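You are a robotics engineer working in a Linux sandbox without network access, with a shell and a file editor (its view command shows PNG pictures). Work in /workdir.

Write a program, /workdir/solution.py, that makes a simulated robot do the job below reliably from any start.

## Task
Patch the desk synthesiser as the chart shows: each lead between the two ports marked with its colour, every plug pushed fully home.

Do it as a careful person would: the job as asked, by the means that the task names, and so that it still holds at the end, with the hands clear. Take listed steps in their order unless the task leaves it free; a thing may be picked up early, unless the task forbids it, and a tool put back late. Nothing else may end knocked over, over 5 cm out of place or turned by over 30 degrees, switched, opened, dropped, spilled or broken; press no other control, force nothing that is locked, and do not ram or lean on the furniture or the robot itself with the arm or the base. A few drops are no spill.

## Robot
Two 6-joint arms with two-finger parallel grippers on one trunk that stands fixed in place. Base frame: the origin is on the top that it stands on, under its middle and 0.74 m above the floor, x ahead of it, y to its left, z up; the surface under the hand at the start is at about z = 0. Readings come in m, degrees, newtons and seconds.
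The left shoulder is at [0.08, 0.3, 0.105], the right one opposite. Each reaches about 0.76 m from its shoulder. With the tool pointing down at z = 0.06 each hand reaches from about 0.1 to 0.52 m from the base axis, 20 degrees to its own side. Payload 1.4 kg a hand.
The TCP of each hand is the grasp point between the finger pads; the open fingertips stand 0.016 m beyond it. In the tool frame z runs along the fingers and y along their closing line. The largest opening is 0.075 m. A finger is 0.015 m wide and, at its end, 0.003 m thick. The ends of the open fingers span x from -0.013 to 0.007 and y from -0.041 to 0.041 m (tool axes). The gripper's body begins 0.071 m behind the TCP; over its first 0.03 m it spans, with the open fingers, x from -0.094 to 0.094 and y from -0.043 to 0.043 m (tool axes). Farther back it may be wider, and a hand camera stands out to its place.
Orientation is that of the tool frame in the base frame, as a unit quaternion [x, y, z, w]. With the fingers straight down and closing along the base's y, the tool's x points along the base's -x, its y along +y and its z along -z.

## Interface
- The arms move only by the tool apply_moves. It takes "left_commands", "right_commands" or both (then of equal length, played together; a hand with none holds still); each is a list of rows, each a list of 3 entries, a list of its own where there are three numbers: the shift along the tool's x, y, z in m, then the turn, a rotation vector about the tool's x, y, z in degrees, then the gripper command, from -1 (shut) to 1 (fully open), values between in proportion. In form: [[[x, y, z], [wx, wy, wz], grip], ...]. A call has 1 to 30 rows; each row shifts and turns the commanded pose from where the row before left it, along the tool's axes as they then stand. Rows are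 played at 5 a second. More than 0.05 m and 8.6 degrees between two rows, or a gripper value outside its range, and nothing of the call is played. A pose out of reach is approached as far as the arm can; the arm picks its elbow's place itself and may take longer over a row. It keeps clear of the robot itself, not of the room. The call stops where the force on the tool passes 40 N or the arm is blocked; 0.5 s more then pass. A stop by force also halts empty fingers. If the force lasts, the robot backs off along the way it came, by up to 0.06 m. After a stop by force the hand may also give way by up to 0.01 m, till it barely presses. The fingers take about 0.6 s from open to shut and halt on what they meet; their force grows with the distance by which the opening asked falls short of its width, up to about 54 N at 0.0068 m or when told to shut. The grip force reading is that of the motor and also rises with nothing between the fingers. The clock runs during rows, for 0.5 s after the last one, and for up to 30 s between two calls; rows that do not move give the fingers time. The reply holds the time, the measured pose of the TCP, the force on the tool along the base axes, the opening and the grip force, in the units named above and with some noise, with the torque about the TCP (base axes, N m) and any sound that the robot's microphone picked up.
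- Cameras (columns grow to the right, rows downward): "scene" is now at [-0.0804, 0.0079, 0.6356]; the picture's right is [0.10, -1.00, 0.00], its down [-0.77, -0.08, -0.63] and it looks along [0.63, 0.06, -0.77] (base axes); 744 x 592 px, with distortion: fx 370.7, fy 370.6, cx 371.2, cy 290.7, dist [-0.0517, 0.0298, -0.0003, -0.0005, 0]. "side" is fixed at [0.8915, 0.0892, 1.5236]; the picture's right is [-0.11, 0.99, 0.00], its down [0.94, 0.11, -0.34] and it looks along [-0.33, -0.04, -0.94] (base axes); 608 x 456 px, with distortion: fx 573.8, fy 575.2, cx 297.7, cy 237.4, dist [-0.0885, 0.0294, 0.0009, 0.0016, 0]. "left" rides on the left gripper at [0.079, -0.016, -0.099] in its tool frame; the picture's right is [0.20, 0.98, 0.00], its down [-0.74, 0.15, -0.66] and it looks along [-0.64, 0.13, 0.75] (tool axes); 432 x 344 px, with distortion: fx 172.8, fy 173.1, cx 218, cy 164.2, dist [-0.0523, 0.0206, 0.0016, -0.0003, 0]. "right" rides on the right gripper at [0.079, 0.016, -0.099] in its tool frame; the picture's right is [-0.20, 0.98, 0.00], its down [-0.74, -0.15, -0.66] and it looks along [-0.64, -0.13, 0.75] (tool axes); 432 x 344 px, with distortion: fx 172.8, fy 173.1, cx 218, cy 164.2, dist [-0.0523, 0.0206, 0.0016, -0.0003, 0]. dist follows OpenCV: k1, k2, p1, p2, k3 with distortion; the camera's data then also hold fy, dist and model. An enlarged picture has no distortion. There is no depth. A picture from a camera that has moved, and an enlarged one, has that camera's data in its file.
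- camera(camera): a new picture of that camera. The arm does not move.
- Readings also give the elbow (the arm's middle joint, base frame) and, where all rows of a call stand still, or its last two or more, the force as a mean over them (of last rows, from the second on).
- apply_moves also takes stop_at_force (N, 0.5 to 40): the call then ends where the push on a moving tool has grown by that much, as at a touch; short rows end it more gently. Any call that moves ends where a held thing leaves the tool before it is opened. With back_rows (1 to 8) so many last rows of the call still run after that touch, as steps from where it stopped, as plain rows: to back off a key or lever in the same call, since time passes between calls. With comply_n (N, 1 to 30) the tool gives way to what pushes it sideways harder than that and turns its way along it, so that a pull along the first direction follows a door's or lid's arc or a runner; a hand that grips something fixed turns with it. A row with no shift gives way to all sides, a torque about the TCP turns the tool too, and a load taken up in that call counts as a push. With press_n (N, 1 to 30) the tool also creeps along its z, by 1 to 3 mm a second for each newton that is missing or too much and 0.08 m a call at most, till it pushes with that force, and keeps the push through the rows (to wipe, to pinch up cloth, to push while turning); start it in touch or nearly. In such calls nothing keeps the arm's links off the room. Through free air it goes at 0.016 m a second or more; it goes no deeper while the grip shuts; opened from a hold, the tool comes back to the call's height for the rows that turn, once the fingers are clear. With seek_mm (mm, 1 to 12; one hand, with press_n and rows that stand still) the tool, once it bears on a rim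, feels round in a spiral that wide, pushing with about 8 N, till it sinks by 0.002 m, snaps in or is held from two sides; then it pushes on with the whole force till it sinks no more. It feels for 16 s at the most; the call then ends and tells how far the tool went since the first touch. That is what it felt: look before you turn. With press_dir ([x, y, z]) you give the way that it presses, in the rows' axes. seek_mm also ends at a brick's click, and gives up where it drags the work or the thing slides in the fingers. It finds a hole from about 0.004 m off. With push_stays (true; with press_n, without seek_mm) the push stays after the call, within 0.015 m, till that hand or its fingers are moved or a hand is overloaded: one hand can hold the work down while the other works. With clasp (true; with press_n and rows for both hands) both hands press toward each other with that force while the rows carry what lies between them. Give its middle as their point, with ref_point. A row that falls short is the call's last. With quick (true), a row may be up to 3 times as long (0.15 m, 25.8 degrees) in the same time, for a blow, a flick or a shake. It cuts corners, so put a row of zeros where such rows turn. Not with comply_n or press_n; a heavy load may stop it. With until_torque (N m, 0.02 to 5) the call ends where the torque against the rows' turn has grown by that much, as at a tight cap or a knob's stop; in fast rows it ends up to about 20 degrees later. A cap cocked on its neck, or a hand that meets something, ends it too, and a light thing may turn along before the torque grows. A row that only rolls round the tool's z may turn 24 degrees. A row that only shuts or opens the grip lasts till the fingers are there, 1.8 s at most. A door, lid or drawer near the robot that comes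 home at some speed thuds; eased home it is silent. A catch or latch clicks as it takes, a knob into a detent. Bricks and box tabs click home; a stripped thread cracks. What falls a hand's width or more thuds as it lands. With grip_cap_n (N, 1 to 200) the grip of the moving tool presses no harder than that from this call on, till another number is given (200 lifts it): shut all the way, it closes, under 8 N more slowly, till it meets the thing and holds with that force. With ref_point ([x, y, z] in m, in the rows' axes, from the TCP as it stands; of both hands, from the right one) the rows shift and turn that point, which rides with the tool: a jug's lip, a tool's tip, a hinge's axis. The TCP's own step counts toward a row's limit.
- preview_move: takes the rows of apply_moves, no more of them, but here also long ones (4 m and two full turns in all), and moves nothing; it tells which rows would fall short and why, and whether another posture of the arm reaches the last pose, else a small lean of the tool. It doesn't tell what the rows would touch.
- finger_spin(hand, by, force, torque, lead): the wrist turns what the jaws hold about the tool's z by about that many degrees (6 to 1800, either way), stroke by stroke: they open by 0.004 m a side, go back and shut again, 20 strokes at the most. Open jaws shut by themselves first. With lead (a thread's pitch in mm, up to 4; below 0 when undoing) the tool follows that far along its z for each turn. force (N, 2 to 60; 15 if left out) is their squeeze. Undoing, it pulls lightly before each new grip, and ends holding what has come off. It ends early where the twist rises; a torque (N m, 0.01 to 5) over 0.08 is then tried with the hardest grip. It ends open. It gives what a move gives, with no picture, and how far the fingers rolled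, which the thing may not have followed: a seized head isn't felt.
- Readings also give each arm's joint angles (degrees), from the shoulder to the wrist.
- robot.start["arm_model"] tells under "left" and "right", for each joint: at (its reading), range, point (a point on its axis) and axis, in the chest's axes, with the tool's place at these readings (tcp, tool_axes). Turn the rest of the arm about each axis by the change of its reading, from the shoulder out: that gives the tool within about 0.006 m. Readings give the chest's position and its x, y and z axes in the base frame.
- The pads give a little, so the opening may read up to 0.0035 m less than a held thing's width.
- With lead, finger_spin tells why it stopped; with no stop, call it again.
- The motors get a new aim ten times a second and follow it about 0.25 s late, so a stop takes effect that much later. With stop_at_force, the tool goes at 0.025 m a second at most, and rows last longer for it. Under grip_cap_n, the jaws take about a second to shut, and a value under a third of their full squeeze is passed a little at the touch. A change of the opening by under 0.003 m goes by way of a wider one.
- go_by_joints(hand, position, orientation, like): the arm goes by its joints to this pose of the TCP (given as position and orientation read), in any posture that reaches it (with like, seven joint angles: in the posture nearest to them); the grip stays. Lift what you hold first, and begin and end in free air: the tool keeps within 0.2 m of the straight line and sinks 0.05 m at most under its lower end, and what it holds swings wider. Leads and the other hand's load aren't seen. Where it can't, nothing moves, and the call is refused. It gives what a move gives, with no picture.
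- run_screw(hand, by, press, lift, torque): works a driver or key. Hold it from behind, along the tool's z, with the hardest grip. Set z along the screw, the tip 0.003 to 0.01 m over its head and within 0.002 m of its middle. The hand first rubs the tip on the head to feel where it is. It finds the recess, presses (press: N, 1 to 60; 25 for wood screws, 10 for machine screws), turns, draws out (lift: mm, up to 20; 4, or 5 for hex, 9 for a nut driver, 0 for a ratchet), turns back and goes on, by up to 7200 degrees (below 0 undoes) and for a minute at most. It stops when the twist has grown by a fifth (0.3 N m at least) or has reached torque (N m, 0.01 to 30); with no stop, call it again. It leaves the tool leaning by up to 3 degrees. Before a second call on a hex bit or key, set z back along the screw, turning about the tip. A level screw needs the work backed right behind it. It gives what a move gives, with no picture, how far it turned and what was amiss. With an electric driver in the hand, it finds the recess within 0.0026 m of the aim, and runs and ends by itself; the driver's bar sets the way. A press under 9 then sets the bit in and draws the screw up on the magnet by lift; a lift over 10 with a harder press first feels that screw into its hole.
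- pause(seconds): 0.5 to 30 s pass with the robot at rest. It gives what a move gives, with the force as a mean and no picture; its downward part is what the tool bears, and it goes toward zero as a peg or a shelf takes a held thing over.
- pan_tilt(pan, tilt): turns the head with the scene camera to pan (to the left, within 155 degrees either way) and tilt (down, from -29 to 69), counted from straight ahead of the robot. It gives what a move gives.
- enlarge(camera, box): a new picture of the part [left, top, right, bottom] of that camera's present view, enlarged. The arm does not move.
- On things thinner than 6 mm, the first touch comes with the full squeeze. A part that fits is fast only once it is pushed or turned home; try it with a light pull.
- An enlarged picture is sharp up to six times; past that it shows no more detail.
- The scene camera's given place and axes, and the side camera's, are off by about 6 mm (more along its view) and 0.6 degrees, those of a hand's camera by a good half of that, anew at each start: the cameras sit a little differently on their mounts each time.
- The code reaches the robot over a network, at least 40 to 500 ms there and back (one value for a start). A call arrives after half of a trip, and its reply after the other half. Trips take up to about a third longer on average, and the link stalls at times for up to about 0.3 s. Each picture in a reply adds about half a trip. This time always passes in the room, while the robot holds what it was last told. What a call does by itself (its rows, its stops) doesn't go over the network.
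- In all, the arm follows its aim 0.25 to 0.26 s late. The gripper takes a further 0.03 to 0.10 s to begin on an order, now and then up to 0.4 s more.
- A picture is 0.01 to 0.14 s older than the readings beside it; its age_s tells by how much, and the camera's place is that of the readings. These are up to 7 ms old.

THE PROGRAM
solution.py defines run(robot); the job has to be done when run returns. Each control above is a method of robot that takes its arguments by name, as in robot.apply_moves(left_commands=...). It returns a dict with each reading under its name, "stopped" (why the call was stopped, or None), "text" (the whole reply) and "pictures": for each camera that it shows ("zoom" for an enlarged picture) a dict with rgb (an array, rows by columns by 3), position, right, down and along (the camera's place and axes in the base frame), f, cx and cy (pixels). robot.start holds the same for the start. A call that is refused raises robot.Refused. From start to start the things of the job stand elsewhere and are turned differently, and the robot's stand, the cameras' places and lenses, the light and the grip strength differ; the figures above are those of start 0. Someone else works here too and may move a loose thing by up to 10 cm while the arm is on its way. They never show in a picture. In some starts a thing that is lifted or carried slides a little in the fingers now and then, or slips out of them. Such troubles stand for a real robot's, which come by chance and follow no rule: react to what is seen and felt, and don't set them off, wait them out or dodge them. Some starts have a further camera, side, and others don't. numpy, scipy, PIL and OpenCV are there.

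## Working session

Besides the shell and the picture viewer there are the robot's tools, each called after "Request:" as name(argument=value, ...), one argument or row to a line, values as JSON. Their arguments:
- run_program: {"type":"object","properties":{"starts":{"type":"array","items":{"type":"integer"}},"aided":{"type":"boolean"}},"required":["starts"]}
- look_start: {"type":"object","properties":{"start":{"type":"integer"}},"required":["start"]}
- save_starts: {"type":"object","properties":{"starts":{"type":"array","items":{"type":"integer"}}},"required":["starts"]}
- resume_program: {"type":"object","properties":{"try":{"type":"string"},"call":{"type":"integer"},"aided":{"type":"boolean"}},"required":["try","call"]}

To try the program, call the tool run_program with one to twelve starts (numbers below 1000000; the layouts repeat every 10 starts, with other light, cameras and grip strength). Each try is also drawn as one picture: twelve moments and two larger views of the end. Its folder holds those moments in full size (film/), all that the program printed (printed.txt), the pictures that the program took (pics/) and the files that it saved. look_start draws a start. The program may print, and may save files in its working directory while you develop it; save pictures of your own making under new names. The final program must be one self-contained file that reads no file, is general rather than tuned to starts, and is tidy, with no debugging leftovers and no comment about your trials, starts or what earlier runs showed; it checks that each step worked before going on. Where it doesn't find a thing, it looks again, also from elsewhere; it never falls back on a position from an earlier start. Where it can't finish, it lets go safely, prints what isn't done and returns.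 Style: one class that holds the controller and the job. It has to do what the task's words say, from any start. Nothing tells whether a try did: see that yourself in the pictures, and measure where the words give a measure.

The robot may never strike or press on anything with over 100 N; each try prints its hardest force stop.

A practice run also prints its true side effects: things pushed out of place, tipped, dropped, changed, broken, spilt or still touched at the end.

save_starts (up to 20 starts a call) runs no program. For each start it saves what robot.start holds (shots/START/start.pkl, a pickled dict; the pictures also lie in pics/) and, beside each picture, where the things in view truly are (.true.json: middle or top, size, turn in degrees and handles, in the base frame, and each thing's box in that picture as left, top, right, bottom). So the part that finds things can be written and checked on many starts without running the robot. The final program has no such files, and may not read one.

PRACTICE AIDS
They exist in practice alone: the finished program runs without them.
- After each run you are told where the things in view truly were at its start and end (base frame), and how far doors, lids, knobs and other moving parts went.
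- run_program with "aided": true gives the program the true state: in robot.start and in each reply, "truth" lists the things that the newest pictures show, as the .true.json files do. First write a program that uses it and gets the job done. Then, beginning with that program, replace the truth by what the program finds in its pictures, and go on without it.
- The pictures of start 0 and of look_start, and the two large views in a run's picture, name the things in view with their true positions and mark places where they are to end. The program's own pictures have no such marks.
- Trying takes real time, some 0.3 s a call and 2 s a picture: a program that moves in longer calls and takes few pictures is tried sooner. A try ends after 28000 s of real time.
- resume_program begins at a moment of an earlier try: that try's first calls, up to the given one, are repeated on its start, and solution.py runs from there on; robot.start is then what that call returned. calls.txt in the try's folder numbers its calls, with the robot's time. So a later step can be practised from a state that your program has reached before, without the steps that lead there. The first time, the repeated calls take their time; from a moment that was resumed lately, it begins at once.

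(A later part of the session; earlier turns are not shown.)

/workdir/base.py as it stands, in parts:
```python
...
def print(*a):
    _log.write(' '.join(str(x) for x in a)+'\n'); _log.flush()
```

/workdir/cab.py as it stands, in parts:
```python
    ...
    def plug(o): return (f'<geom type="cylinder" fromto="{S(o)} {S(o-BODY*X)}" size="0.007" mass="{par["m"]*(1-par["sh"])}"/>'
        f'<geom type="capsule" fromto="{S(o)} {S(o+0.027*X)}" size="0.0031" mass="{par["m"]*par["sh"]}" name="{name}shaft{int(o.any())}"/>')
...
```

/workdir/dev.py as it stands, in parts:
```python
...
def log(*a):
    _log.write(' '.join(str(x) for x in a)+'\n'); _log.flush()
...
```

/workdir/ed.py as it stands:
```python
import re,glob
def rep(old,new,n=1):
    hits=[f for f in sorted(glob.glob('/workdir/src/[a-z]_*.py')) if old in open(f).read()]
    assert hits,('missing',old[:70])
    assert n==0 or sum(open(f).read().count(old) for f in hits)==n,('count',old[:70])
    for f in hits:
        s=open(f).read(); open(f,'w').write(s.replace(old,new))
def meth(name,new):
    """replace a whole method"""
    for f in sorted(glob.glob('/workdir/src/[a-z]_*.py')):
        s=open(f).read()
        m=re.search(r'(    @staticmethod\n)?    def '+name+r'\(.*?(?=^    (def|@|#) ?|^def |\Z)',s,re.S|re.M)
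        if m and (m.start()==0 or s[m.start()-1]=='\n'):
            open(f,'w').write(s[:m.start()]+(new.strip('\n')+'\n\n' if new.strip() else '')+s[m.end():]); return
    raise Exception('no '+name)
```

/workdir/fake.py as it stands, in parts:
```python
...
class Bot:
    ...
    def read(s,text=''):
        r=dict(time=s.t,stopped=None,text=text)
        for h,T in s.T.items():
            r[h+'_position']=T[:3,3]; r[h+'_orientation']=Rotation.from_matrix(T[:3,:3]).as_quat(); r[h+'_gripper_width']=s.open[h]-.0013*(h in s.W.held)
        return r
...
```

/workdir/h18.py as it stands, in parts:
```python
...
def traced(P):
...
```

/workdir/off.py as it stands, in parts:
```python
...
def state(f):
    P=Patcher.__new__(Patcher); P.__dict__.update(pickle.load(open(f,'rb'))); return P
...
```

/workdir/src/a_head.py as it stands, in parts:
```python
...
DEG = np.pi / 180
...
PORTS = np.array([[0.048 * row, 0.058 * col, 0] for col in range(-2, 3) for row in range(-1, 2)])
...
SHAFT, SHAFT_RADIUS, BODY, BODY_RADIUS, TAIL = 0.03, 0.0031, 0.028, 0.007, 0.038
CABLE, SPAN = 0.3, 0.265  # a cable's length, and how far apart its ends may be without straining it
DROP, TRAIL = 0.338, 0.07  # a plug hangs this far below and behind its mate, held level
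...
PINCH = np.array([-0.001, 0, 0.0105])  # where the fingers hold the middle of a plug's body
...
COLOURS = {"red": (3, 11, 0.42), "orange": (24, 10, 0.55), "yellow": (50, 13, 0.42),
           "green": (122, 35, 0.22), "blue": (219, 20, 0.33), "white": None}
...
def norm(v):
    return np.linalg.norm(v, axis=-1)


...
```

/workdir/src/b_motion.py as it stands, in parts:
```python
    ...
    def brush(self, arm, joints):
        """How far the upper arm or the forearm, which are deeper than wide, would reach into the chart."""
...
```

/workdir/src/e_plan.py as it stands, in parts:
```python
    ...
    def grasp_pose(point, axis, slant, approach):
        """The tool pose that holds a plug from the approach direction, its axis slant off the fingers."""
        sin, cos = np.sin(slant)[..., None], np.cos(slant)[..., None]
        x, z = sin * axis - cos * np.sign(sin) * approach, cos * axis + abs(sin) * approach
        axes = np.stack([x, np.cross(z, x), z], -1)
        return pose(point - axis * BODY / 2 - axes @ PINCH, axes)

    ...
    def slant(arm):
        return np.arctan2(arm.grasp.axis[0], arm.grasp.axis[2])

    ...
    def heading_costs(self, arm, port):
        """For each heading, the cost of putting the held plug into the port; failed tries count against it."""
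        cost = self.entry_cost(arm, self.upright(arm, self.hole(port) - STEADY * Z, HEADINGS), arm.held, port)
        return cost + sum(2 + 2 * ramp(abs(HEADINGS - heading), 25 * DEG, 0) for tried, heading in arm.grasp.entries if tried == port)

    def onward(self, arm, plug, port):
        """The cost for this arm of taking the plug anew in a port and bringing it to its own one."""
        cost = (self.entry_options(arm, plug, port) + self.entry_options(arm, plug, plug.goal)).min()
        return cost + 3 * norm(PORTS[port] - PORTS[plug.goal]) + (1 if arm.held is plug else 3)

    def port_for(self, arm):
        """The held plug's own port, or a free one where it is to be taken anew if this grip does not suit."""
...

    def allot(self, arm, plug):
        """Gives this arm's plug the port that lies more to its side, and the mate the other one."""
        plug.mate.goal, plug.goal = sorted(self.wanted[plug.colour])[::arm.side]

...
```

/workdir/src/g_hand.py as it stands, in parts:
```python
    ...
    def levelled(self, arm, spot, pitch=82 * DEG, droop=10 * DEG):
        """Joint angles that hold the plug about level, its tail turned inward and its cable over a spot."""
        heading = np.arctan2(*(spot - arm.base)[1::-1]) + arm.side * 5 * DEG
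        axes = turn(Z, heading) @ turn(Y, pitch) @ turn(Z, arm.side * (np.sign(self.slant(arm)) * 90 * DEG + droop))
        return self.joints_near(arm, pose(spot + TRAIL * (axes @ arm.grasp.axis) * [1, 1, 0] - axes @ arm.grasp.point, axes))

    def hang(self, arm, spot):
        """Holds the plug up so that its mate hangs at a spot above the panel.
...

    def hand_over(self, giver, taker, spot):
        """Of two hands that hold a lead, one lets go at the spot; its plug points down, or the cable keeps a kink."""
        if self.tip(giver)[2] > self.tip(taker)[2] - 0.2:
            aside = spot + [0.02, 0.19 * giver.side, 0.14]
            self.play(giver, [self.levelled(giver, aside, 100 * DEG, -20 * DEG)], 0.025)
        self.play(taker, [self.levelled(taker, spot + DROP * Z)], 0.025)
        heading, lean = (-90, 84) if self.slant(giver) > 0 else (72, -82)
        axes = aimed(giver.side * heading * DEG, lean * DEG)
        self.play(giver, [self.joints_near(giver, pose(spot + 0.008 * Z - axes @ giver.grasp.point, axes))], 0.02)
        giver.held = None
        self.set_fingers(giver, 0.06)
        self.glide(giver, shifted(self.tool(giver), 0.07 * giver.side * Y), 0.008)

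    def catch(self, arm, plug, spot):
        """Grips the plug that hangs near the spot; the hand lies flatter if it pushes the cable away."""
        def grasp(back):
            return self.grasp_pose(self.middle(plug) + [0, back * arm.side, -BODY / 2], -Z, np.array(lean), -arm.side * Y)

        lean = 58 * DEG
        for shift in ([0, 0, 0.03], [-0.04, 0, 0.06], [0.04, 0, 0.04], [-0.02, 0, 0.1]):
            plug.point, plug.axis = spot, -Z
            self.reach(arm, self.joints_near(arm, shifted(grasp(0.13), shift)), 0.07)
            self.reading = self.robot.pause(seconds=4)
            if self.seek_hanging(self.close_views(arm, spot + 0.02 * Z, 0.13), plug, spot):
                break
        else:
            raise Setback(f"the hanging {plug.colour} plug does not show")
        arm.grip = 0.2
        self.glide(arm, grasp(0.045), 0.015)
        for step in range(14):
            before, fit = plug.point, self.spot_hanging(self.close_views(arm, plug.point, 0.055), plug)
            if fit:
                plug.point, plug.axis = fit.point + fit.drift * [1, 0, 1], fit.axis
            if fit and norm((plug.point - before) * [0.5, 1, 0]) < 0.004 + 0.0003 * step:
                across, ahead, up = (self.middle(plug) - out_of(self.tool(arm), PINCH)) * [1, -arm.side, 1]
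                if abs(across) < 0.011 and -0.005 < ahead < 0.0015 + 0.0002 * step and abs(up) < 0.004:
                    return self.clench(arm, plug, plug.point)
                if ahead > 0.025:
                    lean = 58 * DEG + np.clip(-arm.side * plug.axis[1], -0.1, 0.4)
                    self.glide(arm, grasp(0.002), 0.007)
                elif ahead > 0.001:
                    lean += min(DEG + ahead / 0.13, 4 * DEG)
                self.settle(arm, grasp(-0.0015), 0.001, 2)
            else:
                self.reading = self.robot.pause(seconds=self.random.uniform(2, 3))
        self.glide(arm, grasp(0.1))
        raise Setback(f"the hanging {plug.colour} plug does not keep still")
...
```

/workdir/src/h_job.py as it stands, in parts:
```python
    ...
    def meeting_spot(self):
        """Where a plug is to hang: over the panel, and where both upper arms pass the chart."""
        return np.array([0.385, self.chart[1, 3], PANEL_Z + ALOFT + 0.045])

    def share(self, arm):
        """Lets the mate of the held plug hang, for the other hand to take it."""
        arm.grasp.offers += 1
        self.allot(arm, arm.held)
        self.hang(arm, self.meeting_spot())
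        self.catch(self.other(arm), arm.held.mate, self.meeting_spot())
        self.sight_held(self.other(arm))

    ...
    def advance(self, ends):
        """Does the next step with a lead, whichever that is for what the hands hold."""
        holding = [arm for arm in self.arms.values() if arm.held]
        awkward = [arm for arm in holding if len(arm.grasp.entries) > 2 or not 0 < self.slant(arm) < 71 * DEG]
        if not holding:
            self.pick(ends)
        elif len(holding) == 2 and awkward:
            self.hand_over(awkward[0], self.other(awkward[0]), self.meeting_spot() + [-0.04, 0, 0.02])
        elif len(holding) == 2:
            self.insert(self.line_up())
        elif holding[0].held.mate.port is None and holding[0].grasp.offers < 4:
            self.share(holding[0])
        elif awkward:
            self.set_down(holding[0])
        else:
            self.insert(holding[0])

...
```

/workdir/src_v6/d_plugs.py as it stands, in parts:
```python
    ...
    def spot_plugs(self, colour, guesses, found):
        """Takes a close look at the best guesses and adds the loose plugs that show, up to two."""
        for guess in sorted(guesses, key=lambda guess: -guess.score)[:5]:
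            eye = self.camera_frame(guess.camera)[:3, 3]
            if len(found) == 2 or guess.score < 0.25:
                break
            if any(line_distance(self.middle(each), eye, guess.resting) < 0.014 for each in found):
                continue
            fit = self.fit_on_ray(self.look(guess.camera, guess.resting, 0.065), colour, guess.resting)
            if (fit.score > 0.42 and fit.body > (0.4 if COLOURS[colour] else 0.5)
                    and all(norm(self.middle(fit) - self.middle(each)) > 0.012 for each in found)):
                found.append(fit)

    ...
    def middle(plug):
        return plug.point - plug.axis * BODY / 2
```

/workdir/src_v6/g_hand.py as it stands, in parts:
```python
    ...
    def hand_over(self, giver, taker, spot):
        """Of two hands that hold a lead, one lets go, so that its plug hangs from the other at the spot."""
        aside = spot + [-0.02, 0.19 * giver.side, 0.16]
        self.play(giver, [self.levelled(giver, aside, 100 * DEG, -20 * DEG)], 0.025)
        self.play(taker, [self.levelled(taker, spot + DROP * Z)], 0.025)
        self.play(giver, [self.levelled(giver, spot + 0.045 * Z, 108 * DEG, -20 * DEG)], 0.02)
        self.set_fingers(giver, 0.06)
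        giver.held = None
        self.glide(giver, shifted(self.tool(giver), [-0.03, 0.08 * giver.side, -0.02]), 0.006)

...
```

View /workdir/tmp/o.png

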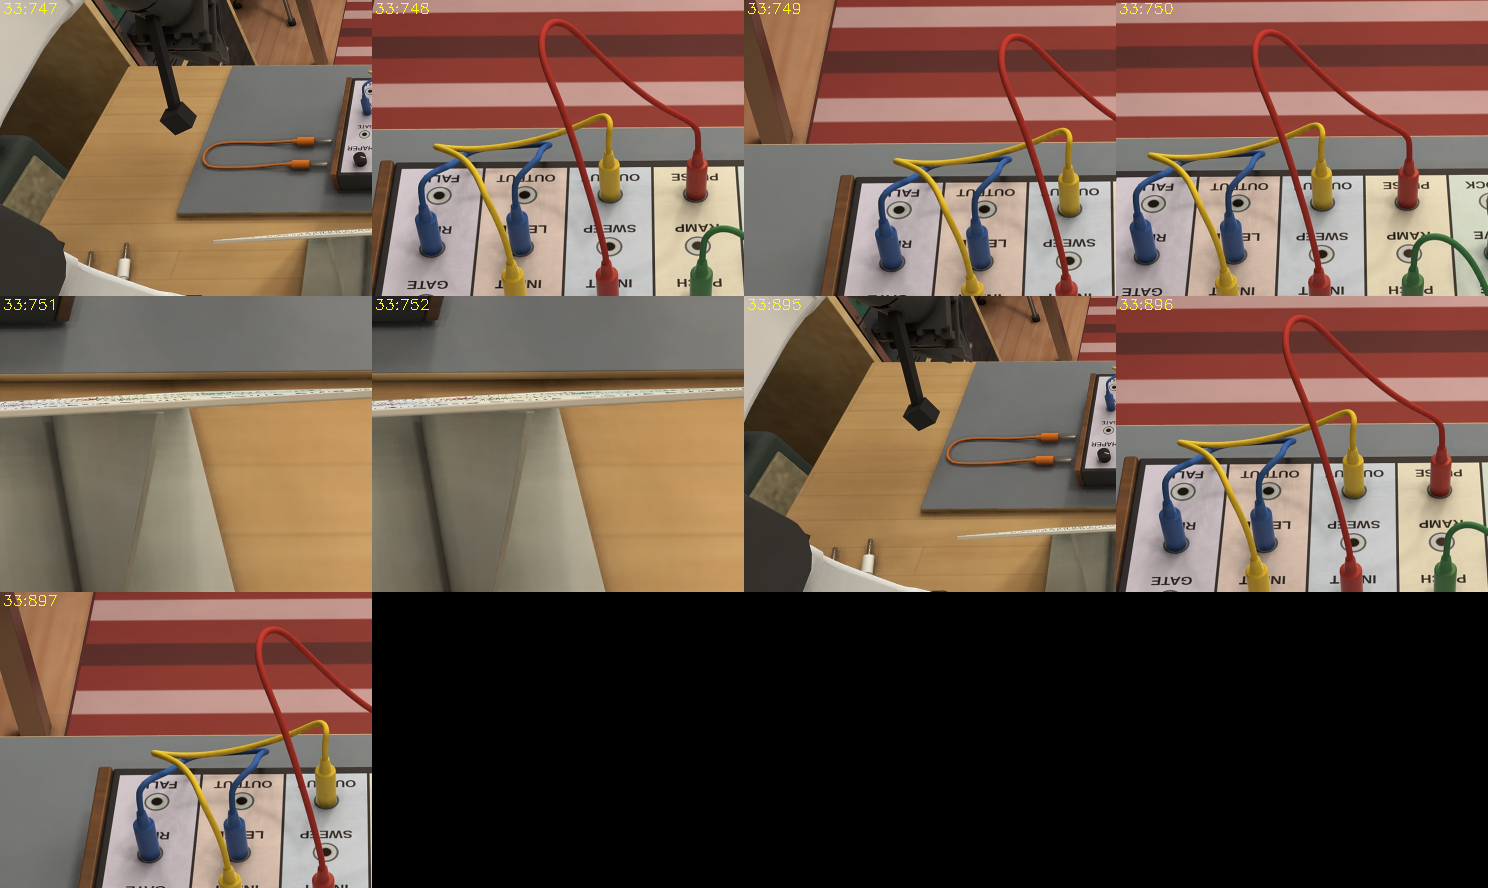

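```bash
cd /workdir && cat > p1.py <<'E'
from ed import *
import re
old=open('src_v6/g_hand.py').read()
meth('hand_over',re.search(r'    def hand_over.*?(?=    def catch)',old,re.S)[0])
rep('self.meeting_spot() + [-0.04, 0, 0.02])','self.meeting_spot())')
rep('''        """Grips the plug that hangs near the spot; the hand lies flatter if it pushes the cable away."""
        def grasp(back):
            return self.grasp_pose(self.middle(plug) + [0, back * arm.side, -BODY / 2], -Z, np.array(lean), -arm.side * Y)
''','''        """Grips the plug that hangs near the spot; the hand lies flatter if it pushes the cable away.

        A plug whose tip is kinked toward the hand is gripped higher up, to leave room for the camera later.
        """
        def pinch():
            return self.middle(plug) - 0.012 * max(arm.side * plug.axis[1], 0) * plug.axis

        def grasp(back):
            return self.grasp_pose(pinch() + [0, back * arm.side, -BODY / 2], -Z, np.array(lean), -arm.side * Y)
''')
rep('across, ahead, up = (self.middle(plug) - out_of','across, ahead, up = (pinch() - out_of')
rep('np.clip(-arm.side * plug.axis[1], -0.1, 0.4)','np.interp(-arm.side * plug.axis[1], [-0.35, 0, 0.4], [-0.2, 0, 0.4])')
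rep('''        awkward = [arm for arm in holding if len(arm.grasp.entries) > 2 or not 0 < self.slant(arm) < 71 * DEG]
''','''        awkward = [arm for arm in holding if not self.usable(arm)]
''')
rep('''    def allot(self''','''    def usable(self, arm):
        """Whether the plug can be stood in some port as it is held."""
        return (len(arm.grasp.entries) < 3 and 0 < self.slant(arm) < 76 * DEG
                and np.isfinite(self.heading_costs(arm, self.port_for(arm)).min()))

    def allot(self''')
rep('''        self.allot(arm, arm.held)
        self.hang(''','''        self.hang(''')
E
python3 p1.py; cat > h22.py <<'E'
from h18 import *
import re
T=[];F=[]
for f in glob.glob('runs/0[23]*_start*/log.txt'):
    for m in re.finditer(r'ray (\d+) white c \[([^\]]*)\].*?tilt (\d+).* sc (\S+) (\S+) \[\(\[([^\]]*)\]',open(f).read()):
        d=norm(np.array(m[2].split(),float)-np.array(m[6].split(','),float)); b,s=float(m[4]),float(m[5])
        (T if d<.025 else F).append((b,round(b**.6*s**.4,2),f[5:16],m[1],m[3],round(d,3)))
print(len(T),sorted(T)[:14]); print(len(F),sorted(F)[::-1][:14])
for s in ('035_start41','035_start38','035_start45'):
    P=state(f'runs/{s}/state_prep.pkl'); traced(P); spot=P.meeting_spot()
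    for arm in P.arms.values():
      for sl in(-75,-90,76):
        ax=np.array([np.sin(sl*DEG),0,np.cos(sl*DEG)]); arm.grasp=SimpleNamespace(axis=ax,point=PINCH+.014*ax,entries=[])
        o=[]
        for a in ((spot+[-.02,.19*arm.side,.16],100*DEG,-20*DEG),(spot+.045*Z,108*DEG,-20*DEG),(spot+DROP*Z,)):
            q=P.levelled(arm,*a); o.append('%s p%.0f b%.0f'%((q/DEG).round().astype(int),q[1:4].sum()/DEG,1000*P.brush(arm,q)))
        print(s[-2:],arm.hand[0],sl,*o)
P.plugs[0].colour='white'
for arm in P.arms.values():
  arm.held=P.plugs[0]; P.allot(arm,arm.held)
  for sl in (68,72,74,76):
    for up in (0,.005):
        ax=np.array([np.sin(sl*DEG),0,np.cos(sl*DEG)]); arm.grasp=SimpleNamespace(axis=ax,point=PINCH+(.014+up)*ax,entries=[]); t=time.time()
        print(sl,up,P.usable(arm),P.port_for(arm),'%.2f'%(time.time()-t),end=' | ')
  arm.held=None; print()
E
python3 h22.py
```

```text
74 [(0.36, 0.45, '035_start33', '846', '90', np.float64(0.016)), (0.43, 0.4, '035_start33', '780', '63', np.float64(0.021)), (0.44, 0.53, '035_start33', '779', '73', np.float64(0.018)), (0.46, 0.53, '035_start33', '826', '90', np.float64(0.015)), (0.46, 0.56, '035_start33', '827', '90', np.float64(0.015)), (0.47, 0.55, '035_start33', '755', '90', np.float64(0.015)), (0.47, 0.56, '035_start33', '756', '90', np.float64(0.015)), (0.55, 0.57, '028_start7/', '218', '104', np.float64(0.023)), (0.57, 0.59, '035_start33', '904', '90', np.float64(0.014)), (0.58, 0.58, '035_start33', '903', '90', np.float64(0.014)), (0.61, 0.61, '028_start5/', '276', '90', np.float64(0.021)), (0.61, 0.67, '032_start24', '732', '90', np.float64(0.006)), (0.62, 0.57, '028_start3/', '222', '90', np.float64(0.011)), (0.62, 0.68, '032_start24', '731', '90', np.float64(0.007))]
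348 [(0.69, 0.72, '028_start1/', '217', '90', np.float64(0.033)), (0.6, 0.63, '028_start7/', '267', '105', np.float64(0.026)), (0.54, 0.59, '028_start1/', '218', '67', np.float64(0.04)), (0.54, 0.44, '035_start36', '1348', '63', np.float64(0.758)), (0.53, 0.43, '035_start36', '1309', '81', np.float64(0.332)), (0.51, 0.57, '028_start7/', '320', '108', np.float64(0.045)), (0.5, 0.53, '035_start36', '1518', '90', np.float64(0.565)), (0.46, 0.49, '035_start36', '1587', '34', np.float64(0.818)), (0.45, 0.53, '035_start36', '1690', '102', np.float64(0.742)), (0.45, 0.53, '035_start36', '1346', '58', np.float64(0.752)), (0.44, 0.52, '035_start36', '1265', '91', np.float64(0.254)), (0.43, 0.49, '035_start36', '1232', '67', np.float64(0.635)), (0.43, 0.44, '035_start36', '1588', '37', np.float64(0.787)), (0.43, 0.42, '035_start36', '1649', '90', np.float64(0.355))]
41 l -75 [   1  -22   73   64  -19 -103] p115 b0 [ -31  -11  101   16   -8 -104] p106 b0 [-30   7  33  39  -9 -78] p79 b0
41 l -90 [   4  -22   69   70  -22 -102] p117 b0 [ -30  -14  104   17   -9 -103] p106 b0 [-30   4  37  38 -10 -78] p79 b0
41 l 76 [-26 -22  69  62   8  72] p109 b0 [-47 -10  93  22   7  72] p105 b0 [-47   3  43  33   7 104] p79 b0
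41 r -75 [-12 -22  67  72  22 106] p117 b0 [ 25 -19 106  19   9 107] p106 b0 [24  0 41 39 10 81] p80 b0
41 r -90 [-15 -22  64  78  25 105] p119 b0 [ 24 -22 108  20  10 106] p106 b0 [23 -3 44 39 11 81] p80 b0
41 r 76 [ 19 -22  63  70  -9 -69] p111 b0 [ 43 -17  98  25  -8 -68] p106 b0 [  43   -4   49   34   -9 -101] p80 b0
38 l -75 [  15  -22   74   66  -26 -104] p117 b0 [ -22  -17  105   20  -14 -104] p108 b0 [-21   2  40  40 -16 -81] p82 b0
38 l -90 [  18  -22   70   72  -29 -103] p120 b0 [ -20  -19  107   21  -15 -104] p108 b0 [-20  -1  42  40 -17 -81] p82 b0
38 l 76 [-14 -22  68  66   2  71] p112 b0 [-39 -16  98  26   2  70] p108 b0 [-39  -3  49  36   2 102] p82 b0
38 r -75 [  0 -22  74  62  20 109] p114 b0 [ 31 -10 100  16   9 109] p106 b0 [30  9 31 40 10 83] p80 b0
38 r -90 [ -3 -22  70  68  22 108] p116 b0 [ 30 -13 102  17  10 109] p106 b0 [30  6 35 39 11 84] p80 b0
38 r 76 [ 27 -22  71  59  -7 -66] p108 b0 [ 47  -8  92  22  -6 -66] p106 b0 [ 47   5  41  34  -6 -99] p80 b0
45 l -75 [  -1  -22   69   66  -19 -105] p113 b0 [ -33  -13  102   14   -7 -106] p103 b0 [-32   7  33  37  -8 -79] p77 b0
45 l -90 [   2  -22   65   72  -21 -104] p115 b0 [ -32  -16  104   14   -8 -106] p103 b0 [-31   3  37  36  -9 -79] p77 b0
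45 l 76 [-30 -22  67  62  10  70] p107 b0 [-49 -10  93  20   8  69] p103 b0 [-49   3  42  31   8 103] p77 b0
45 r -75 [-12 -22  74  67  21 103] p119 b0 [ 22 -15 104  21  12 103] p110 b0 [22  3 39 42 13 79] p84 b0
45 r -90 [-14 -22  70  73  24 103] p122 b0 [ 21 -18 106  22  13 103] p111 b0 [21  0 42 42 14 79] p84 b0
45 r 76 [ 16 -22  70  66  -6 -72] p114 b0 [ 39 -14  97  27  -4 -71] p110 b0 [  39   -2   48   37   -4 -103] p84 b0
68 0 True 13 1.78 | 68 0.005 True 14 1.75 | 72 0 True 13 1.82 | 72 0.005 True 13 1.87 | 74 0 True 13 1.74 | 74 0.005 True 13 1.81 | 76 0 False 14 0.95 | 76 0.005 False 13 0.95 | 
68 0 True 4 1.76 | 68 0.005 True 4 1.83 | 72 0 True 4 1.81 | 72 0.005 True 1 1.68 | 74 0 True 4 1.74 | 74 0.005 True 4 1.69 | 76 0 False 7 0.87 | 76 0.005 False 4 0.90 | 
```

```bash
cd /workdir && cat > p1.py <<'E'
from ed import *
rep('[-0.02, 0.19 * giver.side, 0.16]','[0.01, 0.185 * giver.side, 0.16]')
rep('''            if (fit.score > 0.42 and fit.body > (0.4 if COLOURS[colour] else 0.5)
                    and all(norm(self.middle(fit) - self.middle(each)) > 0.012 for each in found)):
''','''            if min(fit.score, fit.body) > 0.42 and all(norm(self.middle(fit) - self.middle(each)) > 0.012 for each in found):
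''')
meth('port_for','''
    def spare_ports(self, plug):
        """The free ports within reach of the plug's cable."""
        taken = {each.port for each in self.plugs} | {plug.goal, plug.mate.goal}
        anchors = PORTS[list({plug.mate.goal, plug.mate.port} - {None})]
        return [port for port in range(len(PORTS)) if port not in taken and norm(PORTS[port] - anchors).max() < SPAN]

    def port_for(self, arm):
        """The held plug's own port, or a spare one where it is to be taken anew if this grip does not suit."""
        plug = arm.held
        costs = {port: min(self.onward(each, plug, port) for each in self.arms.values()) for port in self.spare_ports(plug)}
        return min([plug.goal, *costs], key=lambda port: self.heading_costs(arm, port).min() + costs.get(port, 0))
''')
meth('usable','''
    def usable(self, arm):
        """Whether the plug can be stood in some port as it is held."""
        ports = [arm.held.goal, *self.spare_ports(arm.held)]
        return (len(arm.grasp.entries) < 3 and 0 < self.slant(arm) < 77 * DEG
                and any(np.isfinite(self.heading_costs(arm, port).min()) for port in ports))
''')
E
python3 p1.py; python3 - <<'E'
import glob,re,numpy as np
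T=[]
for f in glob.glob('/workdir/runs/03*_start*/log.txt'):
    for m in re.finditer(r'ray (\d+) (red|green|blue|yellow) c \[([^\]]*)\].*?tilt (\d+).* sc (\S+) (\S+) \[\(\[([^\]]*)\]',open(f).read()):
        d=np.linalg.norm(np.array(m[3].split(),float)-np.array(m[7].split(','),float))
        if d<.025: T.append((float(m[5]),m[2]))
print(len(T),sorted(T)[:8])
E
cat fake.py | head -70; python3 lg.py 035_start30 035_start45 2>&1 | head -30
```

```text
172 [(0.19, 'green'), (0.35, 'green'), (0.36, 'green'), (0.39, 'green'), (0.39, 'green'), (0.42, 'green'), (0.42, 'green'), (0.44, 'green')]
"""my own stand-in robot on the rough cable model; sight is replaced by the model's state"""
from cab import *
import sys,traceback
class Refused(Exception): pass
class Bot:
    Refused=Refused
    def __init__(s,P): s.P=P; s.t=0; s.n=0; s.T={h:P.read_pose(a) for h,a in P.arms.items()}; s.open={'left':.03,'right':.03}; s.ims=[]; s.worst={}; s.film=0; s.last=0
    def world(s,leads):
        s.W=World(s.P,leads); s.W.open=s.open
        for h in s.T: s.W.place(h,s.T[h])
    def read(s,text=''):
        r=dict(time=s.t,stopped=None,text=text)
        for h,T in s.T.items():
            r[h+'_position']=T[:3,3]; r[h+'_orientation']=Rotation.from_matrix(T[:3,:3]).as_quat(); r[h+'_gripper_width']=s.open[h]-.0013*(h in s.W.held)
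        return r
    def shot(s,label): s.ims.append(s.W.draw(430,label+' %.0f'%s.t,yr=s.yr))
    def pause(s,seconds): s.W.wait(seconds); s.t+=seconds; return s.read()
    def apply_moves(s,**k):
        h=next(x for x in HANDS if x+'_commands' in k); W=s.W; s.n+=1; P=s.P; arm=P.arms[h]
        for sh,rv,g in k[h+'_commands']:
            assert norm(sh)<=.05 and norm(rv)<=8.6,(sh,rv)
            s.T[h]=s.T[h]@twist(np.r_[sh,np.array(rv)*DEG]); want=(g+1)*.0375
            if h in W.held and want>.015:
                n=W.held.pop(h)[0]; F=W.frame(n)
                if not (F[2,0]<-.95 and F[2,3]<PANEL_Z+SHAFT-.003): W.fix(n,False)
            if h not in W.held:
                if want<.014<s.open[h]:
                    for n in [c+e for c in W.names for e in '01']:
                        F=W.frame(n); d=into(s.T[h],F[:3,3]-.014*F[:3,0])-PINCH
                        if norm(d*[1,.4,1])<.008:
                            W.grab(h,shifted(s.T[h],d[1]*s.T[h][:3,1]),n); want=.014
                s.open[h]=want
            W.move(h,s.T[h],.2); s.t+=.2
            q=P.solve(arm,s.T[h]); P.reading=s.read()
            for key,v in (('limit',min((q-JOINT_LOW).min(),(JOINT_HIGH-q).min())/DEG),('gap',1000*P.clearance(arm,q,s.open[h],arm.held,True)),('hands',1000*s.apart()),('brush',-1000*P.brush(arm,q)),('pull',-s.pull())):
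                s.worst[key]=min(s.worst.get(key,999),round(float(v),1))
            if s.film and s.t-s.last>s.film: s.last=s.t; s.shot('')
        W.wait(.8); s.t+=.8
        snap=h in W.held and W.frame(W.held[h][0])[2,0]<-.95 and W.frame(W.held[h][0])[2,3]<PANEL_Z+.0008
        return s.read('snap'*bool(snap))
    def pull(s):
        mujoco.mj_rnePostConstraint(s.W.m,s.W.d); return max(norm(s.W.d.body(n+'s10').cfrc_int[3:]) for n in s.W.names)
    def apart(s):
        P=s.P; B=[]
        for h,a in P.arms.items():
            b=P.hand_balls(a,s.open[h],False); L=P.chain(a,P.solve(a,s.T[h]))[1]
            B.append(np.r_[np.c_[out_of(s.T[h],b[:,:3]),b[:,3]],np.c_[np.r_[np.linspace(L[2],L[3],8),np.linspace(L[3],L[4],3)],np.full(11,.04)]])
        return (cdist(B[0][:,:3],B[1][:,:3])-B[0][:,3:]-B[1][:,3]).min()
class Sim(Patcher):
    def true_fit(s,colour,near):
        F=min((s.robot.W.frame(colour[0]+e) for e in '01'),key=lambda F:norm(F[:3,3]-near))
        return SimpleNamespace(point=F[:3,3],axis=F[:3,0],drift=0*X,score=.7*(norm(F[:3,3]-near)<.06))
    def look(s,camera,*a): s.robot.pause(.5); return SimpleNamespace(frame=s.camera_frame(camera))
    def register(s,*a): return 20
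    def track_panel(s): pass
    def refit(s,views,plug): return s.true_fit(plug.colour,plug.point)
    def spot_hanging(s,views,plug): return s.true_fit(plug.colour,plug.point)
    def seek_hanging(s,views,plug,spot):
        f=s.true_fit(plug.colour,spot); plug.point,plug.axis=f.point,f.axis; print('    seek',(1000*(f.point-spot)).round()); return True
    def survey(s,loose):
        colour=loose[0].colour
        Fs=[s.robot.W.frame(colour[0]+e) for e in '01' if not s.robot.W.d.eq_active[s.robot.W.m.equality('w'+colour[0]+e).id]]
        for p,F in zip([p for p in s.plugs if p.colour==colour and p.port is None],Fs): p.point,p.axis=F[:3,3],F[:3,0]
    def sight_held(s,arm,hole=None):
        if arm.hand not in s.robot.W.held: raise Setback('not in the fingers')
        G=s.robot.W.held[arm.hand][1]; arm.grasp.point,arm.grasp.axis,arm.grasp.shown=G[:3,3],G[:3,0],True; return hole
    def gauge(s,plug): return s.true_fit(plug.colour,plug.point).point[2]-PANEL_Z,.6
    def bear(s,arm,goal,force): s.play(arm,[s.joints_for(arm,shifted(goal,-np.sign(force)*.0004*Z))],.005,2*DEG)
    def note(s,setback):
        print('SETBACK',setback); s.robot.shot('setback'); s.fails-=1
start30 t 1556 r 3256 
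  blue 45T 58C 79Er3 121R (F3 12.0 .37) 130El13 179T 195El10 
  green 243T 255C 280H 286C 319El3 <342 ['stopped in row 1 (left hand): the arm was blocked; the commanded pose> <344 ['heard: snap', 'stopped in row 6 (left hand): the arm was blocked; the> <346 ['stopped in row 7 (left hand): the arm was blocked; the commanded pose> 368Er1 
  yellow 417T 430C 450Er8 <472 ['stopped in row 1 (right hand): the arm was blocked; the commanded pos> 492El9 
  red 541T 554C 584El6 <654 ['stopped in row 1 (left hand): the arm was blocked; the commanded pose> <664 ['heard: snap', 'stopped in row 10 (left hand): the arm was blocked; th> <666 ['stopped in row 10 (left hand): the arm was blocked; the commanded pos> 688Er5 
  white 769T 780C 796H 802C 835Er2 858R 878Er7 930El14 
  orange 986T 999C 1029El12 1084Er2 all [#1140 t1570 r3298]
```

```bash
cd /workdir && cp -r src src_v7 && wc src/* && cat mk.sh && cat x1.py && (time python3 fake.py blue) 2>&1 | tail -30
```

```text
  262  1598 11569 src/a_head.py
  182  1352 11182 src/b_motion.py
  242  1541 13640 src/c_vision.py
  244  1998 16175 src/d_plugs.py
  123   874  6957 src/e_plan.py
  162  1138  9710 src/f_steps.py
  344  2392 19570 src/g_hand.py
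  131   586  5734 src/h_job.py
 1690 11479 94537 total
#!/bin/bash
cd /workdir; cat src/[a-z]_*.py dev.py $1 > solution.py; python3 -m py_compile solution.py && echo built
def run(robot):
  try:
    _fails[1]=9
    P=Patcher(_Spy(robot))
    _wrap('prepare',lambda self,r:(save(self,'prep'),log('synth',self.synth[:3,3],self.synth[1,0]/DEG,[a.errors[9:11] for a in self.arms.values()])))
    snapping('catch','hand_over','enter','let_go')
    _limit[0]=5200
    P.work()
    log('all' if all(p.home for p in P.plugs) else 'not done',_stamp(P))
  except Exception: log(_tb.format_exc())
  take    l  t9 slant 53 [ 11  41  72  67 -38 -77] limit 12.7 gap 0.1 hands 454.2 brush -0.0 pull -0.0
  lift    l  t11 slant 53 [ 11  38  66  76 -38 -77] limit 10.8 gap 16.5 hands 501.6 brush -0.0 pull -0.0
  hang    l  t28 slant 53 [-45   6  40  36   7 101] limit 7.0 gap 32.0 hands 267.5 brush -0.0 pull -0.2
    seek [  6. -21.  -0.]
  catch   r  t51 slant 59 [ 25  11  60  71  52 -45] limit 0.9 gap -0.5 hands 132.1 brush -0.0 pull -0.2
  hover   l  t55 slant 53 [-15   4  66  81 -47  53] limit 6.0 gap 144.8 hands 71.9 brush -0.0 pull -0.1
  hover   r  t56 slant 59 [ 20  17  54  79  54 -54] limit 7.9 gap 159.2 hands 118.8 brush -0.0 pull -0.0
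  hover   l  t57 slant 53 [-18  11  59  78 -45  48] limit 7.4 gap 160.6 hands 103.4 brush -0.0 pull -0.0
  enter   r 3 t68 slant 59 [ 21  13  96  34  51 -46] limit 16.4 gap 20.9 hands 102.6 brush -0.0 pull -0.1
  push    r  t74 slant 59 [ 21  14  98  32  51 -46] limit 35.4 gap 17.4 hands 137.5 brush -0.0 pull -0.1
  regrip  r  t74 slant 59 [ 21  14  98  32  51 -46] 
  let_go  r  t83 None [  0 -12  82  70   0   0] limit 0.2 gap 4.8 hands 115.0 brush -0.0 pull -0.1
  enter   l 10 t94 slant 53 [-17  19  84  46 -46  50] limit 3.0 gap 28.9 hands 328.2 brush -0.0 pull -0.1
  push    l  t106 slant 53 [-17  21  88  41 -46  50] limit 41.4 gap 12.6 hands 353.2 brush -0.0 pull -0.0
  let_go  l  t119 None [  0 -12  82  70   0   0] limit 0.3 gap 5.0 hands 338.8 brush -0.0 pull -0.0
  take    l  t131 slant 40 [-37  29  66  58 -31  46] limit 1.4 gap 0.4 hands 219.6 brush -0.0 pull -0.1
  lift    l  t138 slant 40 [-37  32  37  83 -31  46] limit 4.3 gap 28.9 hands 195.3 brush -0.0 pull -0.1
  enter   l 13 t149 slant 39 [-14  19  77  61 -32  49] limit 1.8 gap 37.2 hands 213.8 brush -0.0 pull -0.1
  push    l  t161 slant 39 [-14  20  81  57 -32  49] limit 26.1 gap 14.8 hands 378.9 brush -0.0 pull -0.1
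  let_go  l  t174 None [  0 -12  82  70   0   0] limit 1.0 gap 4.3 hands 369.2 brush -0.0 pull -3.7
48.75398564338684

real	0m49.861s
user	0m49.719s
sys	0m0.195s
```

```bash
cd /workdir && ./mk.sh x1.py
```

```text
built
```

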